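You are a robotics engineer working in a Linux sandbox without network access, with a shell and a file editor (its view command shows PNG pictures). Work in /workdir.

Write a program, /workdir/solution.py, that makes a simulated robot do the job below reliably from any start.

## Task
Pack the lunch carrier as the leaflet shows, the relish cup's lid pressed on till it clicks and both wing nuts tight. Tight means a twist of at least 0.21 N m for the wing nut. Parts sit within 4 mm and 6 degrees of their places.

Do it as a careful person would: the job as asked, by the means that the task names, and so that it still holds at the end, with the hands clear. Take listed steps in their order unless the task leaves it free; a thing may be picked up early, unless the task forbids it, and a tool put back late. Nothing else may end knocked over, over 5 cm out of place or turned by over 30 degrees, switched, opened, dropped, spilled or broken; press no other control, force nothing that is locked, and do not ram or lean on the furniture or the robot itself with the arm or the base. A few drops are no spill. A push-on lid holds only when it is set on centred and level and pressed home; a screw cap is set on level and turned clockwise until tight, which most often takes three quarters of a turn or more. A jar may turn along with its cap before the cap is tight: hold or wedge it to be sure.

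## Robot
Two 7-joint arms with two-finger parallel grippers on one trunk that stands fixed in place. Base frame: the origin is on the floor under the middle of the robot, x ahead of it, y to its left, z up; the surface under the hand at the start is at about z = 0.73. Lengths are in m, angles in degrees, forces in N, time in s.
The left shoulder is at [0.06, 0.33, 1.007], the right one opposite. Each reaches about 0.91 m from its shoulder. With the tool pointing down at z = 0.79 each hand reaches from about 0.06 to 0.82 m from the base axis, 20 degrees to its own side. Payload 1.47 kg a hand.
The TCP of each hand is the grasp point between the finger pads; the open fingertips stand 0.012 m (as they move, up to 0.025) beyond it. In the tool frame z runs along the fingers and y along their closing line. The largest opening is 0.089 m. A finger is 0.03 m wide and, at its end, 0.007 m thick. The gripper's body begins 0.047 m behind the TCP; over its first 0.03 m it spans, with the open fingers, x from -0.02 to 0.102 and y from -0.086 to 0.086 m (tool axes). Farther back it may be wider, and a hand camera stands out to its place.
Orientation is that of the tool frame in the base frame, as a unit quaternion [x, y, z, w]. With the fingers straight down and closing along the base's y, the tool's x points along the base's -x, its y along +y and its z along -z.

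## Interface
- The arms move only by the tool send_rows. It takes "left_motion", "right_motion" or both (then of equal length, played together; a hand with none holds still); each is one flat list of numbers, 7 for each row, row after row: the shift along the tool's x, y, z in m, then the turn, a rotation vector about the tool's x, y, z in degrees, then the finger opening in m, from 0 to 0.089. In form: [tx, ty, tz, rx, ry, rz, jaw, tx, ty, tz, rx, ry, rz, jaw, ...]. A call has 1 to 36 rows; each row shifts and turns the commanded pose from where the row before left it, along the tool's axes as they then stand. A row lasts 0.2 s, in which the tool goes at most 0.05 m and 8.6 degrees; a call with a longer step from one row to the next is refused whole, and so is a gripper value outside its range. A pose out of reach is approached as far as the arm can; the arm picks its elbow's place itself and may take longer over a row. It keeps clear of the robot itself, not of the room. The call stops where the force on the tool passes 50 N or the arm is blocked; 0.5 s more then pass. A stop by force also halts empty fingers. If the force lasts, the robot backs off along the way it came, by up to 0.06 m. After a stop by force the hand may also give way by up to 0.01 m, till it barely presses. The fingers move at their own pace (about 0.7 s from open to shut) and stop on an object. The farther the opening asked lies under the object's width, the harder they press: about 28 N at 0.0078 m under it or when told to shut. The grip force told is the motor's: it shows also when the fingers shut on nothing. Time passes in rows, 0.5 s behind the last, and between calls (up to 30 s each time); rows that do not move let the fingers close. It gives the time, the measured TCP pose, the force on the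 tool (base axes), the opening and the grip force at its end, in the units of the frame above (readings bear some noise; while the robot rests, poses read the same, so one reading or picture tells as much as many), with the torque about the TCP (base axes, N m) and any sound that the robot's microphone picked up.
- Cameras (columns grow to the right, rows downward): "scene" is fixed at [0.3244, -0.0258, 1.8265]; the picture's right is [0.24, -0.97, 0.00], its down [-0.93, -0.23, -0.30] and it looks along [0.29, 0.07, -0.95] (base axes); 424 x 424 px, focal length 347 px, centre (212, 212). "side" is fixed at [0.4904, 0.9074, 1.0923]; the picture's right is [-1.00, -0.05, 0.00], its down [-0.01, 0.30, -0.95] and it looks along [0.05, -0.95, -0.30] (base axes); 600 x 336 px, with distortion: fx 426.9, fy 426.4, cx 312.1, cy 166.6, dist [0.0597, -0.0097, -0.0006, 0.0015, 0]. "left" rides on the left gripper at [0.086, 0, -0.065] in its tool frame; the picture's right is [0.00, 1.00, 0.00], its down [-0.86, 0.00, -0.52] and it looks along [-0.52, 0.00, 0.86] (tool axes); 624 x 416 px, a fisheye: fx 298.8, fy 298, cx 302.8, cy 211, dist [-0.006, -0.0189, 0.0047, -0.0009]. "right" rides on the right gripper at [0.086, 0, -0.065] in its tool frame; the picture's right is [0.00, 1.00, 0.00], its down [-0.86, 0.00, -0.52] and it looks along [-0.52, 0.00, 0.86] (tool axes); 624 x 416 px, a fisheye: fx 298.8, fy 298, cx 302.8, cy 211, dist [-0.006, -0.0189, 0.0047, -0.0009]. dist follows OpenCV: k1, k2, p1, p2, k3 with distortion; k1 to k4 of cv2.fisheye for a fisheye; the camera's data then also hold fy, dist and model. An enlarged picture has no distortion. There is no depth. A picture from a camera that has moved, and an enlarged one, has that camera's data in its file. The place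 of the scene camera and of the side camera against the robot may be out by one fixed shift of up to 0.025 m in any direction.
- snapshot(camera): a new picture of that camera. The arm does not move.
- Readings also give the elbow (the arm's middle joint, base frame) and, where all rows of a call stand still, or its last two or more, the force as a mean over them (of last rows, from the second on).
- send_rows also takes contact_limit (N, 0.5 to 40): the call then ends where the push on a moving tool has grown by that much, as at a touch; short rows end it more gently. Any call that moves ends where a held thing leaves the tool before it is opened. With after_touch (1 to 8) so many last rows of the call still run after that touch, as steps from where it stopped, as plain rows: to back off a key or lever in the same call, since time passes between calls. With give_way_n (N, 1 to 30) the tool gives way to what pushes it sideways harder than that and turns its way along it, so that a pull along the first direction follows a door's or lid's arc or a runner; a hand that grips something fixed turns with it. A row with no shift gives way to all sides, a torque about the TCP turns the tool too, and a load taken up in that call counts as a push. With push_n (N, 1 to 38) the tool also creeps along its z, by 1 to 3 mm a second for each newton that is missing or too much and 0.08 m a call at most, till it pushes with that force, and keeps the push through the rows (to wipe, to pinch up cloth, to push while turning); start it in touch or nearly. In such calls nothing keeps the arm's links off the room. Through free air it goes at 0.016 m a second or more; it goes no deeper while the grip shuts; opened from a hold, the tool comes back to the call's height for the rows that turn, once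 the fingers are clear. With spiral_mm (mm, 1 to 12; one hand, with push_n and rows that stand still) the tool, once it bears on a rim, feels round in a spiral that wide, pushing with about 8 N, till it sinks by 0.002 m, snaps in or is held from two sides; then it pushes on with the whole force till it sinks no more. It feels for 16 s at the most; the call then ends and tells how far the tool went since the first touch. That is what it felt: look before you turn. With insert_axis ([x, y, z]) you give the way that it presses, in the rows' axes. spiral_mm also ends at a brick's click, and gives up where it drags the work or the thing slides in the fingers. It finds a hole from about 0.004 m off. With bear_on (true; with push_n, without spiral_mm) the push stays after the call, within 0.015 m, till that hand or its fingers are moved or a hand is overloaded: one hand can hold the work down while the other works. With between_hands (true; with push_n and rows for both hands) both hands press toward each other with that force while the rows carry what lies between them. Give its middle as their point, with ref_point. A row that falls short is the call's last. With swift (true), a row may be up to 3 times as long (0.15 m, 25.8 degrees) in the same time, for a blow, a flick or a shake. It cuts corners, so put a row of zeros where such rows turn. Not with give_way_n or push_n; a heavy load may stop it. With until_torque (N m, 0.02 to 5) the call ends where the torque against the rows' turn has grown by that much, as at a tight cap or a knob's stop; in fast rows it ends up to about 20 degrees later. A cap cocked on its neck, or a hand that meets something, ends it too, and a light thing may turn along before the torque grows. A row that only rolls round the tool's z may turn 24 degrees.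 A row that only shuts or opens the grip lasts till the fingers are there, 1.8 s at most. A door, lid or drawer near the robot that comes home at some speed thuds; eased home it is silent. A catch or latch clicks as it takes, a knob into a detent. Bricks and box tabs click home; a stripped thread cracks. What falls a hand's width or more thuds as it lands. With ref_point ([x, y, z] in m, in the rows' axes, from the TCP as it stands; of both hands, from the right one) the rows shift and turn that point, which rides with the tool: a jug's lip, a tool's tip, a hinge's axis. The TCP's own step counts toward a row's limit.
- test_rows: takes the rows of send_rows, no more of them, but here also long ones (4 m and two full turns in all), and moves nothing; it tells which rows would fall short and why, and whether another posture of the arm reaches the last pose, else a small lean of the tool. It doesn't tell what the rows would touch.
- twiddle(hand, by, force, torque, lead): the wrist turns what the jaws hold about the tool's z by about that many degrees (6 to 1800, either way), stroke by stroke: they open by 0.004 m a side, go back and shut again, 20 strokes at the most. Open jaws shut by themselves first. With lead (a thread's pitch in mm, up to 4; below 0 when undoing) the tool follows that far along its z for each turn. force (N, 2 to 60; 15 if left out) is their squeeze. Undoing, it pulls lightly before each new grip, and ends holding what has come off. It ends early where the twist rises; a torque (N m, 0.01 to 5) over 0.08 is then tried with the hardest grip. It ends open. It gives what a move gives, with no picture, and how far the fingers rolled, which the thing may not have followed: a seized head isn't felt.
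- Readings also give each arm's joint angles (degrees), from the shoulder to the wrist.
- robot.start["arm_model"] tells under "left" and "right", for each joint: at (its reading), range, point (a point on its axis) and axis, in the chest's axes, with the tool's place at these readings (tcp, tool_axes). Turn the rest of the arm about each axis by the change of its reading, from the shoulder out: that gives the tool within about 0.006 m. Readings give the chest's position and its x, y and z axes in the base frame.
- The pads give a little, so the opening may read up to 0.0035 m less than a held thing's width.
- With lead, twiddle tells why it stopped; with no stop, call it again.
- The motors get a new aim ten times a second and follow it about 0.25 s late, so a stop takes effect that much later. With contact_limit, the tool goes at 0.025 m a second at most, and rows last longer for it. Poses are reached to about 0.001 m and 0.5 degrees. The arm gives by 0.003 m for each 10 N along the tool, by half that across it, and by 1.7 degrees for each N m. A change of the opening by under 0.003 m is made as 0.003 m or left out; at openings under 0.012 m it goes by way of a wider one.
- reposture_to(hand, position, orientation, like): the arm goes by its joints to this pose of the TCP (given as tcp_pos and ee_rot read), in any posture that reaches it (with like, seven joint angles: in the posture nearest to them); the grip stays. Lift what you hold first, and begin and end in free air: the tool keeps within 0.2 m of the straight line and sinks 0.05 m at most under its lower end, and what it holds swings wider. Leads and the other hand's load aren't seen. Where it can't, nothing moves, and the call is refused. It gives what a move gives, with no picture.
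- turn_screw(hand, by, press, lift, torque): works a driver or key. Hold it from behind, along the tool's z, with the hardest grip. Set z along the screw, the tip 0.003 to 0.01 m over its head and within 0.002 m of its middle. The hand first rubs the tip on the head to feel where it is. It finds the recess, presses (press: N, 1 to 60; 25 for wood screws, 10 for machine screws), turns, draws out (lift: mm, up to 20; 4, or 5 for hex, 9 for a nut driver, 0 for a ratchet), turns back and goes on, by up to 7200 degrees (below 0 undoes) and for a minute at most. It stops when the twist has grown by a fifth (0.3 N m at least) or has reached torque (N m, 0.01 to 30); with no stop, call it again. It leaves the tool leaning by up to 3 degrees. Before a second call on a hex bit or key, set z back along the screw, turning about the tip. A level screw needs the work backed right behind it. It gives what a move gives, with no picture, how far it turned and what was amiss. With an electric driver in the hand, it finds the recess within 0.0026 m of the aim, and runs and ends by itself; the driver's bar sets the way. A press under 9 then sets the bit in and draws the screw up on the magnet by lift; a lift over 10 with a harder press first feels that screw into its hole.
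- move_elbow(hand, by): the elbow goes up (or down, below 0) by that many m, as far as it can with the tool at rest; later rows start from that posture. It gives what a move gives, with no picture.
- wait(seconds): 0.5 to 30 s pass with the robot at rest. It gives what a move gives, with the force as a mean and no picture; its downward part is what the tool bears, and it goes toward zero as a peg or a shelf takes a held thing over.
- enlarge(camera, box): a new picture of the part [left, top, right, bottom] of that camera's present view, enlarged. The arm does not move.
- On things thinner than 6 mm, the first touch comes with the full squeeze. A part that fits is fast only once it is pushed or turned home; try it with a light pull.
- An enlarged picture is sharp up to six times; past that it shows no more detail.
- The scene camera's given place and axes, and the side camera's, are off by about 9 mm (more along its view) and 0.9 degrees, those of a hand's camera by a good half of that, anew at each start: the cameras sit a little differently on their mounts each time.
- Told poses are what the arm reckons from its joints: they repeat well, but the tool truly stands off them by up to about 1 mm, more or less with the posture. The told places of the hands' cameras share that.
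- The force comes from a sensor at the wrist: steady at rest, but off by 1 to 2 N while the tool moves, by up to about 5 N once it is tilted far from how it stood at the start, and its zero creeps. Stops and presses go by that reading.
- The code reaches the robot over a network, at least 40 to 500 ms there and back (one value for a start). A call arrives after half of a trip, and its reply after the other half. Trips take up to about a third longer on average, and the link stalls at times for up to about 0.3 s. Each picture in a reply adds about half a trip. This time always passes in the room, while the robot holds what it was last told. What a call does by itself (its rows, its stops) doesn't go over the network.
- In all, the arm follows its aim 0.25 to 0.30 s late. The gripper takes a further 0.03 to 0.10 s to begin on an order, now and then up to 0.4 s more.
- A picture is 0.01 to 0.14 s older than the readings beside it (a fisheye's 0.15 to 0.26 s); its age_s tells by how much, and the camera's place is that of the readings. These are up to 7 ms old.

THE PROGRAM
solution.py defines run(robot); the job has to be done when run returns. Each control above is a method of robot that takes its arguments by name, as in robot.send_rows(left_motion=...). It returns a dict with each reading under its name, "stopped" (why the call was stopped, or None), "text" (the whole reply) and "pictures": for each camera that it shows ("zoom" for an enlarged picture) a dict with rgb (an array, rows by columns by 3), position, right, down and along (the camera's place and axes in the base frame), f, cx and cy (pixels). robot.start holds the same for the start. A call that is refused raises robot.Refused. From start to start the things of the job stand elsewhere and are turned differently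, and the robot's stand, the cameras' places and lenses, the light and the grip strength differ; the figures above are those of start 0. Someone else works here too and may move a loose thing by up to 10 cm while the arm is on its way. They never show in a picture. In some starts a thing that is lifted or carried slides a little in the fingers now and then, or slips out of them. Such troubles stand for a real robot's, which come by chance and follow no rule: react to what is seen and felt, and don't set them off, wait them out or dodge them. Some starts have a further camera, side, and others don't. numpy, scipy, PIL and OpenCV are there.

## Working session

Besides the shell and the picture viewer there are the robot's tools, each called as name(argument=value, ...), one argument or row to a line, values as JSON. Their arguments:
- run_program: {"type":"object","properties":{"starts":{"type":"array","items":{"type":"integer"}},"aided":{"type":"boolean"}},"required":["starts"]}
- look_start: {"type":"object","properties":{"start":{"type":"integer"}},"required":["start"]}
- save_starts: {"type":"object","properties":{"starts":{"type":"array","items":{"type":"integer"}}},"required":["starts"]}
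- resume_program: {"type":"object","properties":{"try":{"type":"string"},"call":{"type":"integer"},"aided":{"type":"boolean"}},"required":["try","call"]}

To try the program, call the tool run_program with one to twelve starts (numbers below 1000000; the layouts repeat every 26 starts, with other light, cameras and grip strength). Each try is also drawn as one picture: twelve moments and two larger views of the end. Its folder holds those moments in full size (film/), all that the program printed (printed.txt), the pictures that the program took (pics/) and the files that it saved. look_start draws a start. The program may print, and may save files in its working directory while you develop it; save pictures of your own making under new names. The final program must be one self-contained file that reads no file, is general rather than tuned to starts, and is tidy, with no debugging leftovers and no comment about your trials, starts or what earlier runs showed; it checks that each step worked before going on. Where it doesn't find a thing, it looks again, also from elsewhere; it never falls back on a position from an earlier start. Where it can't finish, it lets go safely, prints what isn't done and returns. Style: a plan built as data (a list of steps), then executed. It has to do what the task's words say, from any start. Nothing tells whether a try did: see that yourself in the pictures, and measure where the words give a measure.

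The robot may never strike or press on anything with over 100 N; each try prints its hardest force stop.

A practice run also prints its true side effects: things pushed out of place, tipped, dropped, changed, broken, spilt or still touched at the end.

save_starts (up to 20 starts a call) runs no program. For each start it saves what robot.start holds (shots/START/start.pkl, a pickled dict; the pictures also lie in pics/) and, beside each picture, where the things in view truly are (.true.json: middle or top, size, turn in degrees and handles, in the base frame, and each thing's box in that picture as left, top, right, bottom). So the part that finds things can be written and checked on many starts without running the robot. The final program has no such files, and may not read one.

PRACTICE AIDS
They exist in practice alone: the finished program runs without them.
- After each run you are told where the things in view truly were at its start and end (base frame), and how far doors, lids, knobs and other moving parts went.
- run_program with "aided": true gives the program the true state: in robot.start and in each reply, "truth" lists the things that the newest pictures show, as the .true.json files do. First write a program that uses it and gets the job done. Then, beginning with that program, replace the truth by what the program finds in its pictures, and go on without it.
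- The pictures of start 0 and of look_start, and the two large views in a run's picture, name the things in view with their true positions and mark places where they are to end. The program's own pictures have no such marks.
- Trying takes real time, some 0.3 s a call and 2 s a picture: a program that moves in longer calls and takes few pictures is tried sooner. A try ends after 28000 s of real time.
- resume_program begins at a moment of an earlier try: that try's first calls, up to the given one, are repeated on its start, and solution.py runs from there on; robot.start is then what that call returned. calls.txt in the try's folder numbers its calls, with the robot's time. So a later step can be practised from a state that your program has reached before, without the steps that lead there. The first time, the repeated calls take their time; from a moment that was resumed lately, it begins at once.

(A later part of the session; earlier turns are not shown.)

```bash
cd /workdir && ls && ls src dev runs && wc -l src/*.py && cat build.sh && cat src/00* src/10_geometry.py src/20_gripper.py src/25_parts.py
```

```text
__pycache__
build.sh
dev
pics
runs
shots
solution.py
src
start0
dev:
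ba.py
base.py
fing.py
fing2.py
fing3.py
fing4.py
fing5.py
fing6.py
fit2.py
fit3.py
fit4.py
fitparts.py
geo.py
hooks.py
lib.py
mont.py
montage.py
plan.py
showlog.py
truths.py
vs.py
x1.py
x2.py
x3.py
x4.py
x5.py
x6.py

runs:
003_start9
004_start6
005_start0
006_start13
006_start14
006_start18
006_start22
006_start8
007_start6
008_start0
008_start11
008_start15
008_start7
009_start11
009_start15
009_start21
010_start6
011_start6
012_start6
013_start6
014_start6
015_start6
016_start6
017_start6
018_start6
019_start6
020_start6

src:
10_geometry.py
20_gripper.py
25_parts.py
30_vision.py
35_finding.py
40_hand.py
45_grips.py
50_job.py
  222 src/10_geometry.py
   37 src/20_gripper.py
  144 src/25_parts.py
  217 src/30_vision.py
  104 src/35_finding.py
  203 src/40_hand.py
   56 src/45_grips.py
  278 src/50_job.py
 1261 total
#!/bin/bash
# usage: build.sh [dev files...]  -> solution.py
cd /workdir; cat src/*.py "$@" > solution.py; python -m py_compile solution.py && wc -l solution.py
import functools
import itertools
from dataclasses import dataclass, field

import cv2
import numpy as np
from scipy.spatial.transform import Rotation

MM = 0.001
X, Y, Z = np.eye(3)


# ---------------------------------------------------------------- geometry

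def unit(v):
    return np.asarray(v, float) / (np.linalg.norm(v, axis=-1, keepdims=True) + 1e-12)


def rot(axis, degrees):
    return Rotation.from_rotvec(unit(axis) * degrees, degrees=True).as_matrix()


def pose(place=(0, 0, 0), axes=np.eye(3)):
    T = np.eye(4)
    T[:3, :3], T[:3, 3] = axes, place
    return T


def turn(axis, degrees):
    return pose(axes=rot(axis, degrees))


def inv(T):
    return pose(-T[:3, :3].T @ T[:3, 3], T[:3, :3].T)


def carry(T, points):
    return np.asarray(points, float) @ T[:3, :3].T + T[:3, 3]


def shifted(T, by):
    return pose(by) @ T


def twist(v):
    return pose(v[:3], Rotation.from_rotvec(v[3:]).as_matrix())


def untwist(T):
    return np.r_[T[:3, 3], Rotation.from_matrix(T[:3, :3]).as_rotvec()]


def gap(A, B):
    """Distance (m) and angle (degrees) between two poses."""
    v = untwist(inv(A) @ B)
    return np.linalg.norm(v[:3]), np.degrees(np.linalg.norm(v[3:]))


def angle_between(a, b):
    return np.degrees(np.arccos(np.clip(unit(a) @ unit(b), -1, 1)))


def wrap(degrees, period=360):
    return (degrees + period / 2) % period - period / 2


def yaw_of(T):
    return np.degrees(np.arctan2(T[1, 0], T[0, 0]))


def tilt_of(T):
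    return np.degrees(np.arccos(np.clip(T[2, 2], -1, 1)))


def level(place, yaw):
    return pose(place, rot(Z, yaw))


def flat(v):
    return np.array([v[0], v[1], 0.0])


def blend(A, B, share):
    v = untwist(inv(A) @ B)
    return A @ twist(v * share)


def leeway(shift, rise, tilt, yaw):
    """How far a fit may leave its guess, in mm and degrees of the thing's own axes."""
    return np.r_[np.array([shift, shift, rise]) * MM, np.radians([tilt, tilt, yaw])] + 1e-7


def grid(*axes):
    return np.stack(np.meshgrid(*axes, indexing="ij"), -1).reshape(-1, len(axes))


def span(half, step):
    n = int(round(half / step))
    return np.arange(-n, n + 1) * step


class Convex:
    """A convex solid: the points with normals @ point <= offsets."""

    def __init__(self, normals, offsets):
        self.normals, self.offsets = normals, offsets

    def blocks(self, eye, points):
        rays = points - eye
        rates = rays @ self.normals.T + 1e-12
        cuts = (self.offsets - self.normals @ eye) / rates
        enter, leave = np.where(rates < 0, cuts, 0).max(1), np.where(rates > 0, cuts, 1).min(1)
        return (np.minimum(leave, 1) - np.maximum(enter, 0)) * np.linalg.norm(rays, axis=1) > 0.4 * MM


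class Box(Convex):
    """A solid box, given by its ranges in mm."""

    def __init__(self, x, y, z):
        self.low, self.high = np.sort(np.array([x, y, z], float) * MM, axis=1).T
        super().__init__(np.vstack([np.eye(3), -np.eye(3)]), np.r_[self.high, -self.low])

    def distance(self, points):
        out = np.maximum(self.low - points, points - self.high)
        return np.linalg.norm(np.maximum(out, 0), axis=1) + np.minimum(out.max(1), 0)

    def skin(self, step=6 * MM):
        points = grid(*[np.linspace(a, b, int((b - a) / step) + 2) for a, b in zip(self.low, self.high)])
        return points[self.distance(points) > -1e-6]


class Plate(Convex):
    """A convex polygon in the xz plane, with a thickness to both sides; given in mm."""

    def __init__(self, corners, half):
        self.corners = np.array([(x, y, z) for y in (-half, half) for x, z in corners]) * MM
        ring = self.corners[:len(corners)]
        normals = unit(np.cross(np.roll(ring, -1, 0) - ring, Y))
        normals *= np.sign(((ring - ring.mean(0)) * normals).sum(1))[:, None]
        super().__init__(np.vstack([normals, Y, -Y]), np.r_[(normals * ring).sum(1), half * MM, half * MM])

    def skin(self):
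        return self.corners


class Drum:
    """A solid upright cylinder, given in mm."""

    def __init__(self, radius, z, x=0):
        self.radius, self.z, self.centre = radius * MM, np.array(z) * MM, np.array([x * MM, 0])

    def blocks(self, eye, points):
        rays = points - eye + 1e-12
        start = eye[:2] - self.centre
        a, b = (rays[:, :2] ** 2).sum(1), rays[:, :2] @ start
        root = np.sqrt(np.maximum(b * b - a * (start @ start - self.radius ** 2), 0))
        ends = np.sort((self.z[:, None] - eye[2]) / rays[:, 2], axis=0)
        enter, leave = np.maximum((-b - root) / a, ends[0]), np.minimum((-b + root) / a, ends[1])
        return (np.minimum(leave, 1) - np.maximum(enter, 0)) * np.linalg.norm(rays, axis=1) > 0.4 * MM

    def skin(self, step=6 * MM):
        a = np.linspace(0, 2 * np.pi, int(2 * np.pi * self.radius / step) + 4, endpoint=False)
        ring = self.centre + self.radius * np.c_[np.cos(a), np.sin(a)]
        heights = np.linspace(*self.z, int(np.ptp(self.z) / step) + 2)
        return np.vstack([np.c_[ring, np.full(len(a), z)] for z in heights])


class Bowl(Drum):
    """A drum that can be seen into from above, within the inner radius and down to its floor."""

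    def __init__(self, radius, z, inner, floor):
        super().__init__(radius, z)
        self.inner, self.floor = inner * MM, floor * MM

    def blocks(self, eye, points):
        mouth = eye + (points - eye) * (self.z[1] - eye[2]) / (points[:, 2:] - eye[2] + 1e-12)
        within = np.maximum(np.hypot(*mouth[:, :2].T), np.hypot(*points[:, :2].T)) < self.inner
        return super().blocks(eye, points) & ~(within & (points[:, 2] > self.floor))


def hidden(solids, eye, points):
    out = np.zeros(len(points), bool)
    for solid in solids:
        out |= solid.blocks(eye, points)
    return out


# Outlines are arrays with a row for each point: its place, then its tangent. They are given in mm.

def arc(centre, radius, n, start=0, end=360):
    a = np.radians(start + (np.arange(n) + 0.5) * (end - start) / n)
    out = np.c_[np.cos(a), np.sin(a), 0 * a]
    return np.c_[(centre + radius * out) * MM, np.cross(Z, out)]


def line(a, b, n):
    a, b = np.array(a, float), np.array(b, float)
    return np.c_[(a + (np.arange(n)[:, None] + 0.5) / n * (b - a)) * MM, np.tile(unit(b - a), (n, 1))]


def flanks(eye, x, radius, z, n):
    """The two side lines of an upright cylinder, as seen from eye."""
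    to = eye[:2] / MM - (x, 0)
    far = np.linalg.norm(to)
    if far < 1.5 * radius:
        return np.zeros((0, 6))
    angles = np.arctan2(to[1], to[0]) + np.array([-1, 1]) * np.arccos(radius / far)
    feet = [(x + radius * np.cos(a), radius * np.sin(a)) for a in angles]
    return np.vstack([line((*foot, z[0]), (*foot, z[1]), n) for foot in feet])


def near_arc(eye, radius, z, n):
    """The part of a circle round the z axis that faces the eye."""
    far = np.hypot(*eye[:2]) / MM
    if far < 1.15 * radius:
        return np.zeros((0, 6))
    middle, half = np.degrees(np.arctan2(eye[1], eye[0])), np.degrees(np.arccos(radius / far))
    return arc((0, 0, z), radius, n, middle - half, middle + half)


def placed(T, outline):
    return np.c_[carry(T, outline[:, :3]), outline[:, 3:] @ T[:3, :3].T]


# ---------------------------------------------------------------- the gripper

WIDE_OPEN = 0.089
CAMERA_MOUNT = pose((0.0864, 0, -0.0644), rot(Y, -31.15) @ rot(Z, 90))


def fingertip(opening):
    """How far the fingertips stand beyond the TCP; the linkage draws them back as it opens."""
    return np.sqrt(0.055 ** 2 - (opening / 2 - 0.0089) ** 2) - 0.0305


def finger_solids(opening, margin=0.0):
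    inner, tip, m = opening / 2 / MM, fingertip(opening) / MM, margin
    return [Box((-wide - m, wide + m), (side * (inner + near - m), side * (inner + far + m)), (back, tip - short + m))
            for side in (-1, 1)
            for wide, near, far, back, short in ((15.8, 0, 7, tip - 40, 0), (8, 0, 14, tip - 40, 10),
                                                 (17, 0, 23, -50, 37), (12, 0, 44, -85, 52))]


BODY_SOLIDS = [Box((-24, 24), (-53, 53), (-75, -46)), Box((-31, 31), (-53, 53), (-115, -75)),
               Box((-42, 42), (-53, 53), (-200, -115)), Box((-59, -30), (-20, 20), (-125, -76))]
CAMERA_SOLIDS = [Box((70, 112), (-20, 20), (-100, -52)), Box((30, 80), (-12, 12), (-135, -80))]


def finger_outline(opening):
    """The edges of the fingers that the hand's own camera sees against the background."""
    tip, parts = fingertip(opening) / MM - 0.2, []
    for side in (-1, 1):
        def at(x, out, back):
            return x, side * (opening / 2 / MM + out), tip - back

        parts += [line(at(-14.6, 0.05, 3), at(-14.6, 0.05, 33), 16), line(at(15.8, 3, 1), at(15.8, 5.2, 1), 4),
                  line(at(15.8, 7.06, 3), at(15.8, 7.06, 10), 6), line(at(-11, 0.05, 0), at(11, 0.05, 0), 10),
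                  line(at(7.6, 14.1, 16), at(7.6, 14.1, 35), 12), line(at(7.6, 11.5, 9.87), at(7.6, 13.5, 9.87), 4)]
    return np.vstack(parts)


# ---------------------------------------------------------------- the parts (own axes: z up from the foot, in mm)

SIDES = (-1, 1)
ROD_X, ROD_TOP = 74, 200


class Shape:
    """What a part looks like. plan is a flat outline by which it is searched for, period its symmetry in degrees
    (0 if it is round), patch some points of its own colour, grain (mm) the size of its details."""

    period, colour, solids, grain = 180, None, [], 2.0
    marks = np.zeros((1, 3))

    @property
    def leeway(self):
        return leeway(4, 4, 3, 4 if self.period else 0)

    def edges(self, eye):
        return self.plan

    def outline(self, eye):
        edges = self.edges(eye)
        return edges[~hidden(self.solids, eye, edges[:, :3])]

    def skin(self):
        return np.vstack([solid.skin() for solid in self.solids])


class Rod(Shape):
    """The threaded end of a rod, with its axes at the tip."""

    name, period, grain, leeway = "rod", 0, 0.3, leeway(2, 0, 0, 0)

    def edges(self, eye):
        back = np.degrees(np.arctan2(-eye[1], -eye[0]))
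        return np.vstack([arc((0, 0, 0), 2, 20), arc((0, 0, -1.8), 3.03, 12, back - 80, back + 80),
                          flanks(eye, 0, 3.03, (-13, -3), 7), flanks(eye, 0, 3, (-40, -17), 4),
                          near_arc(eye, 3, -13.8, 6)])


class Frame(Shape):
    name, leeway = "frame", leeway(4, 1, 0, 4)
    plan = np.vstack([arc((0, 0, 3), 60, 20, a, a + 140) for a in (20, 200)]
                     + [line((s * 62, t * 13, 3), (s * 85, t * 13, 3), 6) for s in SIDES for t in SIDES]
                     + [line((s * 86, -11, 3), (s * 86, 11, 3), 6) for s in SIDES])
    solids = ([Drum(59.5, (0, 2.5)), Box((-85.5, 85.5), (-12.5, 12.5), (0, 2.5))]
              + [Drum(2.7, (0, ROD_TOP), s * ROD_X) for s in SIDES])

    def edges(self, eye):
        return np.vstack([self.plan] + [flanks(eye, s * ROD_X, 3, (15, ROD_TOP - 2), 10) for s in SIDES])


class Pan(Shape):
    marks = grid([-ROD_X, ROD_X], [0], [28]) * MM
    plan = np.vstack([arc((0, 0, 41), 56.1, 44), arc((0, 0, 41), 52.1, 44)]
                     + [arc((s * ROD_X, 0, 34), 4.12, 12) for s in SIDES]
                     + [arc((s * ROD_X, 0, 34), 10.97, 16, 90 * (1 - s) - 115, 90 * (1 - s) + 115) for s in SIDES]
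                     + [line((s * 58, t * 8.9, 34), (s * 66, t * 8.9, 34), 3) for s in SIDES for t in SIDES])
    patch = np.vstack([arc((s * ROD_X, 0, 34), 7.5, 12) for s in SIDES])[:, :3]
    solids = ([Bowl(55.6, (4, 40.7), 52, 6), Drum(51, (0, 4))] + [Drum(10.7, (28, 33.8), s * ROD_X) for s in SIDES]
              + [Box((s * 55, s * 70), (-8.7, 8.7), (28, 33.8)) for s in SIDES])

    def __init__(self, name, colour):
        self.name, self.colour = name, colour

    def edges(self, eye):
        return np.vstack([self.plan, flanks(eye, 0, 55.7, (8, 26), 4), near_arc(eye, 55.7, 4.4, 12)])


class Cup(Shape):
    name, period, colour = "relish cup", 0, (150, 50, 80)
    plan = np.vstack([arc((0, 0, 24), 22.95, 32), arc((0, 0, 24), 20.4, 32)])
    patch = arc((0, 0, 20), 9, 16)[:, :3]
    solids = [Drum(22.8, (1, 23.8))]

    def edges(self, eye):
        return np.vstack([self.plan, flanks(eye, 0, 23, (4, 22), 6), near_arc(eye, 23, 2, 16)])


class CupLid(Shape):
    name, period, colour = "relish cup lid", 0, (210, 95, 30)
    plan = arc((0, 0, 11.1), 26.45, 48)
    patch = arc((0, 0, 12), 14, 16)[:, :3]
    solids = [Drum(26.2, (0, 10.9))]

    def edges(self, eye):
        return np.vstack([self.plan, flanks(eye, 0, 26.5, (1, 10), 4), near_arc(eye, 26.5, 0, 20)])


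class PanLid(Shape):
    name, period, colour = "pan lid", 0, (200, 190, 170)
    plan = arc((0, 0, 7.9), 55.9, 64)
    patch = arc((0, 0, 8), 38, 24)[:, :3]
    solids = [Drum(55.5, (4, 7.7)), Drum(51, (0, 4)), Drum(10.5, (8, 24)), Drum(12.2, (24, 26.8))]

    def edges(self, eye):
        return np.vstack([self.plan, arc((0, 0, 27), 12.4, 24), flanks(eye, 0, 10.7, (10, 22), 4),
                          near_arc(eye, 10.7, 8.7, 12)])


class Handle(Shape):
    name, colour = "handle", (140, 75, 55)
    marks = grid([-ROD_X, ROD_X], [0], [31]) * MM
    plan = np.vstack([line((-84, s * 12, 35), (84, s * 12, 35), 28) for s in SIDES]
                     + [line((s * 85.9, -11, 35), (s * 85.9, 11, 35), 8) for s in SIDES]
                     + [arc((s * ROD_X, 0, 35), 4, 16) for s in SIDES])
    patch = line((-16, 0, 73), (16, 0, 73), 12)[:, :3]
    solids = ([Box((-85.7, 85.7), (-11.8, 11.8), (31, 34.8)), Box((-22, 22), (-6, 6), (66, 78)),
               Box((-32, 32), (-2.5, 2.5), (69, 75))]
              + [Box((s * 81, s * 85.7), (-11.8, 11.8), (0, 31)) for s in SIDES]
              + [Drum(2.6, (35, 70), s * 30) for s in SIDES])

    def edges(self, eye):
        to = eye / MM - (0, 0, 72)
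        angles = np.arctan2(to[2], to[1]) + np.array(SIDES) * np.arccos(min(1, 7.4 / np.hypot(*to[1:])))
        wood = [line((-12, y, 72 + z), (12, y, 72 + z), 8) for y, z in 7.4 * np.c_[np.cos(angles), np.sin(angles)]]
        return np.vstack([self.plan] + wood + [flanks(eye, s * 30, 2.9, (42, 62), 4) for s in SIDES])


class Nut(Shape):
    colour, grain = (145, 105, 35), 0.9
    wing = [(4.6, 0.3), (11, 0.3), (16, 7.1), (16, 16.3), (14.3, 18.7), (10.8, 18.7), (8.3, 17.1), (4.6, 7.6)]
    patch = grid([-13, -11, -9, 9, 11, 13], [0], [7, 10, 13]) * MM

    def __init__(self, name):
        self.name = name
        self.solids = [Drum(6.85, (0.1, 8.9))] + [Plate([(s * x * 0.99, z) for x, z in self.wing], 1.75) for s in SIDES]
        self.fixed = np.vstack(
            [arc((0, 0, z), 7, 8, a, a + 130) for z in (0, 9) for a in (25, 205)]
            + [line((s * a[0], y, a[1]), (s * b[0], y, b[1]), n) for s in SIDES for y in (-1.88, 1.88)
               for a, b, n in zip(self.wing, self.wing[1:], (2, 5, 6, 1, 2, 1, 6))]
            + [line((s * 6.75, y, 1), (s * 6.75, y, 8), 3) for s in SIDES for y in (-1.95, 1.95)])

    def edges(self, eye):
        return np.vstack([self.fixed, flanks(eye, 0, 7, (0.5, 8.5), 4)] + [arc((0, 0, z), 3.27, 12) for z in (0, 9)])


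ROD, FRAME, CUP, CUP_LID, PAN_LID, HANDLE = Rod(), Frame(), Cup(), CupLid(), PanLid(), Handle()
NUTS = [Nut("first wing nut"), Nut("second wing nut")]
BLUE, YELLOW = Pan("blue pan", (40, 60, 140)), Pan("yellow pan", (215, 165, 35))
GREEN, RED = Pan("green pan", (60, 120, 70)), Pan("red pan", (160, 40, 35))cat: 'src/00*': No such file or directory
```

```bash
cd /workdir && cat src/30_vision.py src/35_finding.py
```

```text
# ---------------------------------------------------------------- pictures and model fitting

def sample(image, pixels):
    flat_pixels = np.clip(pixels.reshape(-1, 2), -9, 9999).astype(np.float32)
    count = len(flat_pixels)
    rows = np.resize(flat_pixels, (count // 1024 + 1, 1024, 2))
    values = cv2.remap(image, rows, None, cv2.INTER_LINEAR, borderMode=cv2.BORDER_REPLICATE)
    return values.reshape(-1, *image.shape[2:])[:count].reshape(*pixels.shape[:-1], *image.shape[2:])


def edge_field(image, blur):
    """Edge directions as doubled angles, of length near 1 on clear edges and near 0 elsewhere."""
    image = cv2.GaussianBlur(image, (0, 0), max(0.5, blur / 2))
    gx, gy = (cv2.Sobel(image, cv2.CV_32F, *d, scale=1 / 8) for d in ((1, 0), (0, 1)))
    xx, yy, xy = (cv2.GaussianBlur(v.sum(2), (0, 0), blur) for v in (gx * gx, gy * gy, gx * gy))
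    return np.dstack([xx - yy, 2 * xy]) / (xx + yy + 9 / max(1, blur) ** 1.5)[..., None]


def doubled(n):
    return np.stack([n[..., 0] ** 2 - n[..., 1] ** 2, 2 * n[..., 0] * n[..., 1]], -1)


def peaks(scores, count, apart):
    """The (row, column) of the highest few peaks of a map."""
    scores, found = scores.copy(), []
    for _ in range(count):
        row, column = np.unravel_index(scores.argmax(), scores.shape)
        found.append((row, column))
        cv2.circle(scores, (int(column), int(row)), apart, -9, -1)
    return found


class View:
    """A hand camera's picture, with the poses of the tool and the camera when it was taken."""

    def __init__(self, picture, mount, opening):
        axes = Rotation.from_matrix(np.c_[picture["right"], picture["down"], picture["along"]]).as_matrix()
        self.tool = pose(picture["position"], axes) @ inv(CAMERA_MOUNT)
        self.camera = self.tool @ mount
        self.opening = opening
        self.rgb = picture["rgb"]
        self.focal = np.array([picture["f"], picture.get("fy", picture["f"])])
        self.centre = np.array([picture["cx"], picture["cy"]]) - 0.5
        self.lens = picture["dist"] if picture.get("model") == "fisheye" else None
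        self.size = np.array(self.rgb.shape[1::-1])
        self.image = cv2.GaussianBlur(16 * np.sqrt(self.rgb.astype(np.float32) + 4), (0, 0), 0.8)
        self.fields, self.screens = {}, []

    @property
    def eye(self):
        return self.camera[:3, 3]

    def project(self, points):
        p = carry(inv(self.camera), points)
        if self.lens is None:
            return self.centre + self.focal * p[..., :2] / np.maximum(p[..., 2:], 1e-4)
        r = np.linalg.norm(p[..., :2], axis=-1, keepdims=True) + 1e-12
        a = np.arctan2(r, p[..., 2:])
        bent = a * np.polyval([*self.lens[::-1], 1], np.minimum(a, 1.5) ** 2)
        return self.centre + self.focal * p[..., :2] / r * bent

    def scale(self, point):
        """Pixels for each metre at a point."""
        return self.focal[0] / np.linalg.norm(point - self.eye)

    def inside(self, pixels, border=3):
        return ((pixels > border) & (pixels < self.size - border)).all(-1)

    def behind_hand(self, points):
        back = inv(self.tool)
        solids = finger_solids(self.opening, 0.5) + BODY_SOLIDS[:2]
        return hidden(solids, carry(back, self.eye), carry(back, points))

    def clear(self, points, own=None):
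        """Which points are in the picture, and behind neither the hand nor a screen (shape, pose) other than own."""
        keep = self.inside(self.project(points)) & ~self.behind_hand(points)
        for shape, at in self.screens:
            if shape is not own:
                keep &= ~hidden(shape.solids, carry(inv(at), self.eye), carry(inv(at), points))
        return keep

    def normals(self, outline):
        pixels = self.project(outline[..., :3])
        along = unit(self.project(outline[..., :3] + 1e-4 * outline[..., 3:]) - pixels)
        return pixels, along[..., ::-1] * (1, -1)

    def colour(self, points):
        """The middle colour of those points that are in sight, or None."""
        points = points[self.clear(points)]
        return np.median(sample(self.rgb, self.project(points)), axis=0) if len(points) > 2 else None

    def field(self, blur):
        blur = round(2 * max(blur, 0.5)) / 2
        if blur not in self.fields:
            self.fields[blur] = edge_field(self.image, blur)
        return self.fields[blur]

    def agreement(self, outline, blur):
        """For each outline point, how well the picture has an edge along it (1 at best, 0 by chance)."""
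        pixels, n = self.normals(outline)
        return (sample(self.field(blur), pixels) * doubled(n)).sum(-1) * self.inside(pixels)

    def edges(self, outline, reach):
        """The clearest near edge across each outline point: its pixel, the normal, and whether there is one."""
        pixels, n = self.normals(outline)
        steps = span(reach + 1, 0.5)
        across = pixels[:, None] + steps[:, None] * n[:, None]
        profile = sum(sample(self.image, across + k * n[:, None, ::-1] * (1, -1)) for k in (-1.5, 0, 1.5)) / 3
        slope = np.linalg.norm(profile[:, 2:] - profile[:, :-2], axis=2)
        before, here, after, steps = slope[:, :-2], slope[:, 1:-1], slope[:, 2:], steps[2:-2]
        merit = np.where((here >= before) & (here > after) & (here > 2), np.sqrt(here), 0)
        merit = merit * np.exp(-(steps / reach) ** 2)
        best = np.arange(len(outline)), merit.argmax(1)
        bend = np.minimum(before[best] - 2 * here[best] + after[best], -1e-6)
        offset = steps[best[1]] + np.clip(0.25 * (before[best] - after[best]) / bend, -0.5, 0.5)
        return pixels + offset[:, None] * n, n, (merit[best] > 0) & self.inside(pixels)


def solve(misses, x, sigma, soft):
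    """Robust Gauss-Newton: makes misses(x) (pixels) small, while x stays within about sigma of zero."""
    for _ in range(5):
        r = misses(x)
        slopes = np.column_stack([(misses(x + 1e-6 * e) - r) / 1e-6 for e in np.eye(len(x))])
        weighted = slopes.T / (1 + (r / soft) ** 2)
        x = x - np.linalg.solve(weighted @ slopes + np.diag(sigma ** -2.0), weighted @ r + x * sigma ** -2.0)
    return x


def seen_outline(shape, T, view):
    outline = shape.outline(carry(inv(T), view.eye))
    return outline[view.clear(carry(T, outline[:, :3]), shape)]


def match(shape, T, views):
    """How well the views show the shape at T: near 1 if they do, near 0 if not."""
    parts = [v.agreement(placed(T, seen_outline(shape, T, v)), 1) for v in views]
    values = np.concatenate(parts)
    return values.sum() / max(len(values), 30)


def refine(shape, guess, views, sigma, reaches=(2.0, 1.2, 0.7, 0.4)):
    """Draws a pose onto the edges in the views; reaches are the search widths in mm, round by round."""
    x = np.zeros(6)
    for reach in reaches:
        T, marks = guess @ twist(x), []
        for view in views:
            outline = seen_outline(shape, T, view)
            if len(outline) > 5:
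                width = max(2.0, reach * MM * view.scale(carry(T, outline[:, :3].mean(0))))
                pixels, n, found = view.edges(placed(T, outline), width)
                marks.append((view, outline[found, :3], pixels[found], n[found]))
        if not marks:
            break

        def misses(v):
            at = guess @ twist(v)
            return np.concatenate([((w.project(carry(at, p)) - q) * n).sum(1) for w, p, q, n in marks])

        x = solve(misses, x, sigma, max(0.7, width / 4))
    return guess @ twist(x)


def search(shape, poses, shifts, view, blur, keep=4, points=60):
    """Tries each pose at each shift and gives the best few that differ; blur (mm) is how loosely they must fit."""
    found = []
    for T in poses:
        middle = shifted(T, shifts.mean(0))
        outline = shape.outline(carry(inv(middle), view.eye))
        if np.ptp(shifts, axis=0).max() < 0.05:
            outline = seen_outline(shape, middle, view)
        if len(outline) < 8:
            continue
        outline = placed(T, outline[np.linspace(0, len(outline) - 1, min(points, len(outline))).astype(int)])
        width = blur * MM * view.scale(outline[:, :3].mean(0) + shifts.mean(0))
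        scores = view.agreement(outline + np.c_[shifts, 0 * shifts][:, None], width).mean(1)
        for _ in range(keep):
            i = scores.argmax()
            found.append((scores[i], shifted(T, shifts[i])))
            scores[np.linalg.norm(shifts - shifts[i], axis=1) < 4 * blur * MM] = -1
    best = []
    for _, T in sorted(found, key=lambda f: -f[0]):
        if all(gap(T, B)[0] > 3 * blur * MM or gap(T, B)[1] > 25 for B in best):
            best.append(T)
        if len(best) == keep:
            break
    return best


def find_mount(views):
    """The camera's true place on the hand, from the fingers in its pictures; and how well they fit."""
    outlines = [placed(view.tool, finger_outline(view.opening)) for view in views]
    mount, offset = CAMERA_MOUNT, np.zeros(3)
    for half, step in ((24 * MM, 3 * MM), (3 * MM, 0.75 * MM)):
        shifts = offset + grid(*[span(half, step)] * 3)
        scores = 0
        for view, outline in zip(views, outlines):
            view.camera = view.tool @ CAMERA_MOUNT
            moves = np.c_[shifts @ view.tool[:3, :3].T, 0 * shifts][:, None]
            scores = scores + view.agreement(outline - moves, 0.5 * step * view.scale(view.tool[:3, 3])).mean(1)
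        offset = shifts[np.argmax(scores)]
    x, rough = np.zeros(6), shifted(CAMERA_MOUNT, offset)

    def misses(v):
        for view in views:
            view.camera = view.tool @ rough @ twist(v)
        return np.concatenate([((view.project(outline[:, :3]) - q) * n).sum(1) * found
                               for view, outline, (q, n, found) in zip(views, outlines, marks)])

    for reach in (8, 5, 3, 2):
        for view in views:
            view.camera = view.tool @ rough @ twist(x)
        marks = [view.edges(outline, reach) for view, outline in zip(views, outlines)]
        x = solve(misses, x, leeway(10, 10, 0.6, 0.6), max(0.7, reach / 4))
    found = np.concatenate([m[2] for m in marks])
    return rough @ twist(x), np.mean(found & (np.abs(misses(x)) < 0.8))


# ---------------------------------------------------------------- finding parts

TABLE_Z, BOARD_Z = 0.730, 0.738
CELL = 1.5 * MM
LYING = pose((0, 9.5 * MM, 7 * MM), rot(X, 90))
UPRIGHT = np.eye(4)


def overhead(view, z):
    """The table's width round the camera as a map on the plane at height z: its points and their pixels."""
    xs, ys = np.arange(0.36, 0.96, CELL), view.eye[1] + span(0.45, CELL)
    points = np.dstack([*np.meshgrid(xs, ys), np.full((len(ys), len(xs)), z)])
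    return points, view.project(points)


def tint(rgb):
    logs = np.log(np.asarray(rgb, float) + 12)
    return logs - logs.mean(-1, keepdims=True)


def right_colour(shape, T, view):
    seen = None if shape.colour is None else view.colour(carry(T, shape.patch))
    if seen is None:
        return shape.colour is None
    rivals = [BLUE, YELLOW, GREEN, RED] if isinstance(shape, Pan) else [shape]
    off = {rival: np.linalg.norm(tint(seen) - tint(rival.colour)) for rival in rivals}
    return off[shape] < 0.6 and off[shape] == min(off.values())


def yaws(shape, step):
    return np.arange(0, shape.period or step, step)


def best_fit(shape, guesses, view, reaches):
    """The best of the guesses once each is drawn onto the picture: (match, pose)."""
    fits = [refine(shape, T, [view], shape.leeway, reaches) for T in guesses]
    return max([(match(shape, T, [view]), T) for T in fits], key=lambda fit: fit[0], default=(0, None))


def spot(shape, view, z):
    """Searches a whole picture for a part that stands at about the height z: (match, pose)."""
    points, pixels = overhead(view, z + shape.plan[0, 2])
    edges = edge_field(sample(view.image, pixels), 1.5) * view.inside(pixels)[..., None]
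    half, scores = int(0.09 / CELL), -1
    for yaw in yaws(shape, 5):
        plan = placed(turn(Z, yaw), shape.plan)
        column, row = np.round(plan[:, :2] / CELL).astype(int).T + half
        stencil = np.zeros((2 * half + 1, 2 * half + 1, 2), np.float32)
        np.add.at(stencil, (row, column), -doubled(plan[:, 3:5]) / len(plan))
        scores = np.maximum(scores, sum(cv2.filter2D(edges[..., k], -1, stencil[..., k],
                                                     borderType=cv2.BORDER_CONSTANT) for k in (0, 1)))
    shifts = grid(span(3 * MM, 1.5 * MM), span(3 * MM, 1.5 * MM), [0])
    guesses = [T for at in peaks(scores, 6, 16) for T in
               search(shape, [level((*points[at][:2], z), yaw) for yaw in yaws(shape, 4)], shifts, view, 1.5, keep=1)]
    return best_fit(shape, [T for T in guesses if right_colour(shape, T, view)], view, (4, 3, 2, 1.5, 1))


def brass_blobs(view):
    """Places on the table where something small is yellower than its surroundings, the likeliest first."""
    points, pixels = overhead(view, BOARD_Z + 7 * MM)
    yellow = tint(sample(cv2.GaussianBlur(view.rgb, (0, 0), 0.8), pixels)) @ (0.3, 0.7, -1.0)
    levels = np.clip(80 * yellow + 80, 0, 255).astype(np.uint8)
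    ground = cv2.morphologyEx(cv2.medianBlur(levels, 5), cv2.MORPH_OPEN,
                              cv2.getStructuringElement(cv2.MORPH_ELLIPSE, (21, 21)))
    scores = cv2.GaussianBlur((levels.astype(np.float32) - ground) * view.inside(pixels, 8), (0, 0), 4)
    blobs = [points[at] for at in peaks(scores, 30, 16) if scores[at] > 5]
    return [p for p in blobs if 0.41 < p[0] < 0.87 and view.clear(p + 0.008 * grid(SIDES, SIDES, [0])).all()]


def nut_near(nut, point, view, reach):
    """Fits a nut, upright or on its side, within reach (mm) of a point: (match, pose)."""
    shifts = grid(span(reach * MM, 1 * MM), span(reach * MM, 1 * MM), [0])
    foot = (*point[:2], BOARD_Z)
    guesses = [T for rest, period in ((UPRIGHT, 180), (LYING, 360)) for T in
               search(nut, [level(foot, yaw) @ rest for yaw in range(0, period, 10)], shifts, view, 1.0, keep=3)]
    return best_fit(nut, guesses, view, (2, 1.5, 1, 0.7, 0.4))


def near_fit(shape, guess, view, reach):
    """Fits a part that is within reach (mm) of a guess: (match, pose)."""
    step = min(reach / 4, shape.grain)
    turns = [guess @ turn(Z, a) for a in (span(reach, reach / 3) if shape.period else [0])]
    shifts = grid(span(reach, step), span(reach, step), [0]) * MM
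    guesses = search(shape, turns, shifts, view, step, keep=2)
    return best_fit(shape, [guess] + guesses, view, shape.grain * np.array([1.5, 1, 0.6, 0.35, 0.2]))


def frame_from(guess, sightings):
    """The frame's pose that fits lines of sight (side, eye, a point on it) to its rod tips; and the worst miss."""
    def at(x):
        return level(guess[:3, 3] + x[:3], yaw_of(guess) + np.degrees(x[3]))

    def misses(x):
        return np.concatenate([np.cross(rod_tip(at(x), side)[:3, 3] - eye, unit(point - eye))
                               for side, eye, point in sightings]) / (0.2 * MM)

    x = solve(misses, np.zeros(4), np.array([0.02, 0.02, 0.7 * MM, 0.2]), soft=10)
    return at(x), np.abs(misses(x)).max() * 0.2 * MM


def rod_tip(frame, side):
    return frame @ pose((side * ROD_X * MM, 0, ROD_TOP * MM))
```

```bash
cd /workdir && cat src/40_hand.py src/45_grips.py
```

```text
# ---------------------------------------------------------------- the arms

DOWN = turn(Y, 180)
UPPER_ARM, FOREARM, WRIST_BACK, WRIST_OFFSET = 0.298, 0.351, 0.247, 0.076
LONGEST, ROLL_RANGE = 0.638, 150
HAND_SKIN = np.vstack([solid.skin(0.05) for solid in BODY_SOLIDS + CAMERA_SOLIDS])


class Trouble(Exception):
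    """Something did not go as it should."""


class Hand:
    """One arm with its gripper and camera. Poses are those of the TCP, as that camera's data reckon them."""

    def __init__(self, robot, side):
        self.robot, self.side, self.state = robot, side, robot.start
        model = robot.start["arm_model"][side]
        self.shoulder = np.add(robot.start["chest position"], model["point"][0])
        self.wrist_sense = np.sign(np.dot(model["axis"][6], model["tool_axes"][2]))
        self.outward = np.sign(self.shoulder[1])
        self.bias, self.mount, self.jaw = np.eye(4), CAMERA_MOUNT, WIDE_OPEN
        self.aim, self.rested = self.told, False
        self.load, self.hold, self.grip = None, None, None
        self.blank = View(robot.start["pictures"][side], CAMERA_MOUNT, WIDE_OPEN)

    def read(self, name):
        return np.array(self.state[f"{self.side}_{name}"])

    @property
    def told(self):
        return pose(self.read("tcp_pos"), Rotation.from_quat(self.read("ee_rot")).as_matrix())

    @property
    def pose(self):
        return self.bias @ self.told

    # What the arm can reach, reckoned with its elbow up.

    def arm(self, place, along):
        """For a TCP and a tool axis: the distance from shoulder to wrist, the forearm's direction, the elbow."""
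        flange = place - WRIST_BACK * along - self.shoulder
        forearm = unit(flange)
        for _ in range(3):
            wrist = flange - WRIST_OFFSET * unit(forearm - along * (forearm @ along))
            length, across = np.linalg.norm(wrist), np.cross(Z, wrist)
            bend = np.degrees(np.arccos(min(1, (length ** 2 + FOREARM ** 2 - UPPER_ARM ** 2) / (2 * length * FOREARM))))
            forearm = rot(across, bend + 12.7) @ unit(wrist)
        return length, forearm, self.shoulder + wrist - FOREARM * rot(across, -12.7) @ forearm

    def roll(self, T):
        """The angle of the wrist's last joint at a pose."""
        forearm = self.arm(T[:3, 3], T[:3, 2])[1]
        return np.degrees(np.arctan2(-forearm @ T[:3, 1], forearm @ T[:3, 0]))

    def posed(self, place, along, roll):
        forearm = self.arm(place, along)[1]
        x = rot(along, roll) @ unit(forearm - along * (forearm @ along))
        return pose(place, np.c_[x, np.cross(along, x), along])

    def strain(self, T):
        """0 for an easy pose, growing toward the arm's limits, and infinite beyond them."""
        along = T[:3, 2]
        length, forearm, _ = self.arm(T[:3, 3], along)
        bend, roll = angle_between(forearm, along), abs(self.roll(T))
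        swivel = angle_between(np.cross(forearm, along), np.cross(forearm, -Z))
        ahead = (T[:3, 3] - WRIST_BACK * along)[0]
        if not (0.3 < length < LONGEST and 25 < bend < 135 and roll < ROLL_RANGE and swivel < 140 and ahead > 0.26):
            return np.inf
        return (max(0, length - 0.6) / 0.04 + max(0, 50 - bend) / 20 + max(0, swivel - 90) / 30
                + max(0, 0.36 - ahead) / 0.08 + 0.5 * (roll / ROLL_RANGE) ** 4)

    def bones(self, T):
        """Points along the arm, from the elbow to the gripper's body."""
        elbow, flange = self.arm(T[:3, 3], T[:3, 2])[2], T[:3, 3] - WRIST_BACK * T[:3, 2]
        return np.vstack([np.linspace(elbow, flange, 8), np.linspace(flange, T[:3, 3] - 0.1 * T[:3, 2], 4)])

    def drawn_in(self, T):
        """The pose, drawn toward the shoulder as far as it takes to reach it."""
        while self.arm(T[:3, 3], T[:3, 2])[0] > LONGEST - 0.004:
            T = shifted(T, 0.003 * unit(flat(self.shoulder - T[:3, 3])))
        return T

    def raised(self, T, ceiling):
        """A pose over T at which the hand and its load are above the ceiling."""
        points = np.vstack([HAND_SKIN, grid([-0.016, 0.016], [-0.05, 0.05], [0.025])]
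                           + ([carry(self.hold, self.load.skin)] if self.load else []))
        return self.drawn_in(shifted(T, max(0, ceiling - carry(T, points)[:, 2].min()) * Z))

    # Moving.

    def send(self, poses, **options):
        """Plays one row for each pose; False if the robot stopped on the way."""
        rows, self.rested = [], False
        for T in poses:
            T = inv(self.bias) @ T
            step, self.aim = untwist(inv(self.aim) @ T), T
            rows.append([*step[:3], *np.degrees(step[3:]), self.jaw])
        for first in range(0, len(rows), 36):
            motion = {f"{self.side}_motion": np.ravel(rows[first:first + 36]).tolist()}
            self.state = self.robot.send_rows(**motion, **options)
            if self.state["stopped"]:
                self.aim = self.told
                return False
        return True

    def way(self, goals, stride):
        """Poses from the present aim through the goals, easing in and out, with the wrist kept off its stop."""
        poses, A = [], self.bias @ self.aim
        joint = self.wrist_sense * self.read("joint angles")[6]
        roll = joint + wrap(self.roll(A) - joint)
        for B in goals:
            distance, angle = gap(A, B)
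            end = self.roll(B) if angle > 20 else roll + wrap(self.roll(B) - roll)
            for count in itertools.count(1 + int(max(distance / stride, angle / 6, abs(end - roll) / 6))):
                shares = np.linspace(0, 1, count + 1)[1:]
                shares -= 0.1 * np.sin(2 * np.pi * shares) * (count > 3)
                leg = [self.posed(A[:3, 3] + s * (B[:3, 3] - A[:3, 3]), unit(A[:3, 2] + s * (B[:3, 2] - A[:3, 2])),
                                  roll + s * (end - roll)) for s in shares]
                if all(np.less(gap(P, Q), (0.048, 8.4)).all() for P, Q in zip([A] + leg, leg)):
                    break
            poses, A, roll = poses + leg, B, end
        return poses

    def go(self, *goals, stride=0.028):
        if not self.send(self.way(goals, stride)):
            raise Trouble(f"the {self.side} arm was stopped: {self.state['stopped']}")
        if gap(self.told, self.aim)[0] > 0.008:
            self.rest()
            if gap(self.told, self.aim)[0] > 0.005:
                self.aim = self.told

    def feel(self, goal, limit, stride=2 * MM):
        """Goes to a pose unless the hand or its load touches something first; True if it got there."""
        return self.send(self.way([goal], stride), contact_limit=limit)

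    def line_up(self, goal, tolerance):
        """Comes down to a pose, making up for the friction in the joints; gives the pose that it had to ask for."""
        asked, marks = goal, carry(self.hold, self.load.marks) if self.load else np.zeros((1, 3))
        for _ in range(5):
            self.go(shifted(asked, 6 * MM * Z), asked, stride=4 * MM)
            self.rest()
            if np.linalg.norm((carry(goal, marks) - carry(self.pose, marks))[:, :2], axis=1).max() < tolerance:
                break
            asked = asked @ blend(np.eye(4), inv(self.pose) @ goal, 0.7)
        return asked

    def set_jaw(self, opening):
        self.jaw = float(np.clip(opening, 0, WIDE_OPEN))
        self.send([self.bias @ self.aim])

    def lift_elbow(self):
        low = self.arm(self.pose[:3, 3], self.pose[:3, 2])[2][2] - self.read("elbow")[2]
        if low > 0.025:
            self.state, self.rested = self.robot.move_elbow(hand=self.side, by=float(low)), False

    def rest(self):
        for _ in range(6):
            if self.rested:
                break
            before = self.told
            self.state = self.robot.wait(seconds=0.5)
            self.rested = np.less(gap(before, self.told), (0.3 * MM, 0.15)).all()

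    # Looking.

    def view(self, picture):
        view = View(picture, self.mount, float(self.read("opening")))
        self.bias = view.tool @ inv(self.told)
        view.screens = [(self.load, view.tool @ self.hold)] if self.load else []
        return view

    def wide(self):
        self.rest()
        return self.view(self.robot.snapshot(camera=self.side)["pictures"][self.side])

    def zoom(self, box):
        self.rest()
        return self.view(self.robot.enlarge(camera=self.side, box=[int(v) for v in box])["pictures"]["zoom"])

    def lens(self, T):
        """What the camera would take in with the tool at T."""
        lens = self.blank
        lens.tool, lens.camera, lens.opening = T, T @ self.mount, float(self.read("opening"))
        lens.screens = [(self.load, T @ self.hold)] if self.load else []
        return lens

    def sees(self, T, points):
        lens = self.lens(T)
        return lens.clear(points) & lens.inside(lens.project(points), 40)

    def look(self, points, margin=0.006):
        """An enlarged picture of the points and what is round them."""
        self.rest()
        lens = self.lens(self.pose)
        seen = carry(inv(lens.camera), points)
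        slopes = np.clip(seen[:, :2] / np.maximum(seen[:, 2:], 0.01), (-1.4, -0.85), (1.4, 0.85))
        half = max(0.17, np.ptp(slopes, axis=0).max() / 2 + margin / max(0.05, seen[:, 2].mean()))
        square = (slopes.min(0) + slopes.max(0)) / 2 + half * grid(SIDES, SIDES)
        corners = np.sort(lens.project(carry(lens.camera, np.c_[square, np.ones(4)])), axis=0)
        return self.zoom([*np.clip(corners[1], 0, lens.size - 40), *np.clip(corners[2], 40, lens.size)])


# ---------------------------------------------------------------- ways to hold the parts

@dataclass(eq=False)
class Grip:
    """The tool's pose in a part's axes, the openings to come with and to hold by, and how unwelcome it is."""

    at: np.ndarray
    opening: float
    shut: float
    cost: float


def tool_at(tip, yaw, lean=0, roll=0):
    """Fingers down at tip (mm), closing along y turned by yaw. A lean above 0 tips them so that the camera rises;
    a roll lifts one finger."""
    return level(np.array(tip) * MM, yaw) @ DOWN @ turn(Y, lean) @ turn(X, roll)


def grip(tool, width, spare, squeeze, cost=0.0, depth=0.0):
    """A grip with the fingertips depth beyond the pose tool, on something of that width (all in mm)."""
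    at = tool @ pose((0, 0, depth * MM - fingertip(width * MM)))
    return Grip(at, (width + 2 * spare) * MM, max(0, width - squeeze) * MM, cost)


def wall_grips(at):
    return [grip(tool_at(rot(Z, side + off) @ (54, 0, 29), side + off + flip, lean), 4, 9, 10, abs(off) / 30 + abs(lean) / 20)
            for side, off, flip, lean in grid((90, 270), (0, -15, 15, -30, 30), (-90, 90), (0, -8, 8))]


def round_grips(height, width, spare, squeeze):
    return lambda at: [grip(tool_at((0, 0, height + 0.27 * abs(lean)), yaw, lean), width, spare, squeeze, abs(lean) / 20)
                       for yaw, lean in grid(range(0, 360, 20), (0, -8, 8, -16, 16))]


def wood_grips(at):
    return [grip(tool_at((0, 0, 72), yaw, lean, roll), 14.8, 10, 10, (abs(lean) + abs(roll)) / 20, depth=12)
            for yaw, lean, roll in grid((0, 180), (0, -10, 10, -20, 20), (0, -10, 10, -20, 20))]


def wing_grips(at):
    """Grips across a nut's wing tips, however it lies, with the fingertips just clear of what it lies on."""
    up, grips = at[2, :3], []
    floor = (NUTS[0].skin @ up).min() + 1.3 * MM
    corners, flats = grid((-15.8, 15.8), (-23, 23), [0]) * MM, grid((-16, 16), [0], [12]) * MM
    for yaw, lean, roll, aside in grid((90, 270), span(112.5, 7.5), span(14, 7), (-8, 0, 8)):
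        tool = tool_at((0, 0, 12), yaw, lean, roll) @ pose((aside * MM, 0, 0))
        steep = -tool[:3, 2] @ up
        if steep > 0.86:
            depth = min(7 * MM, ((carry(tool, corners) @ up).min() - floor) / steep)
            bite = (depth - carry(inv(tool), flats)[:, 2].max()) / MM
            if bite > 0:
                cost = max(0, 4 - bite) / 2 + abs(roll) / 14 + 6 * (1 - steep) + abs(aside) / 80
                grips.append(grip(tool, 32, 6, 8, cost, depth / MM))
    return grips
```

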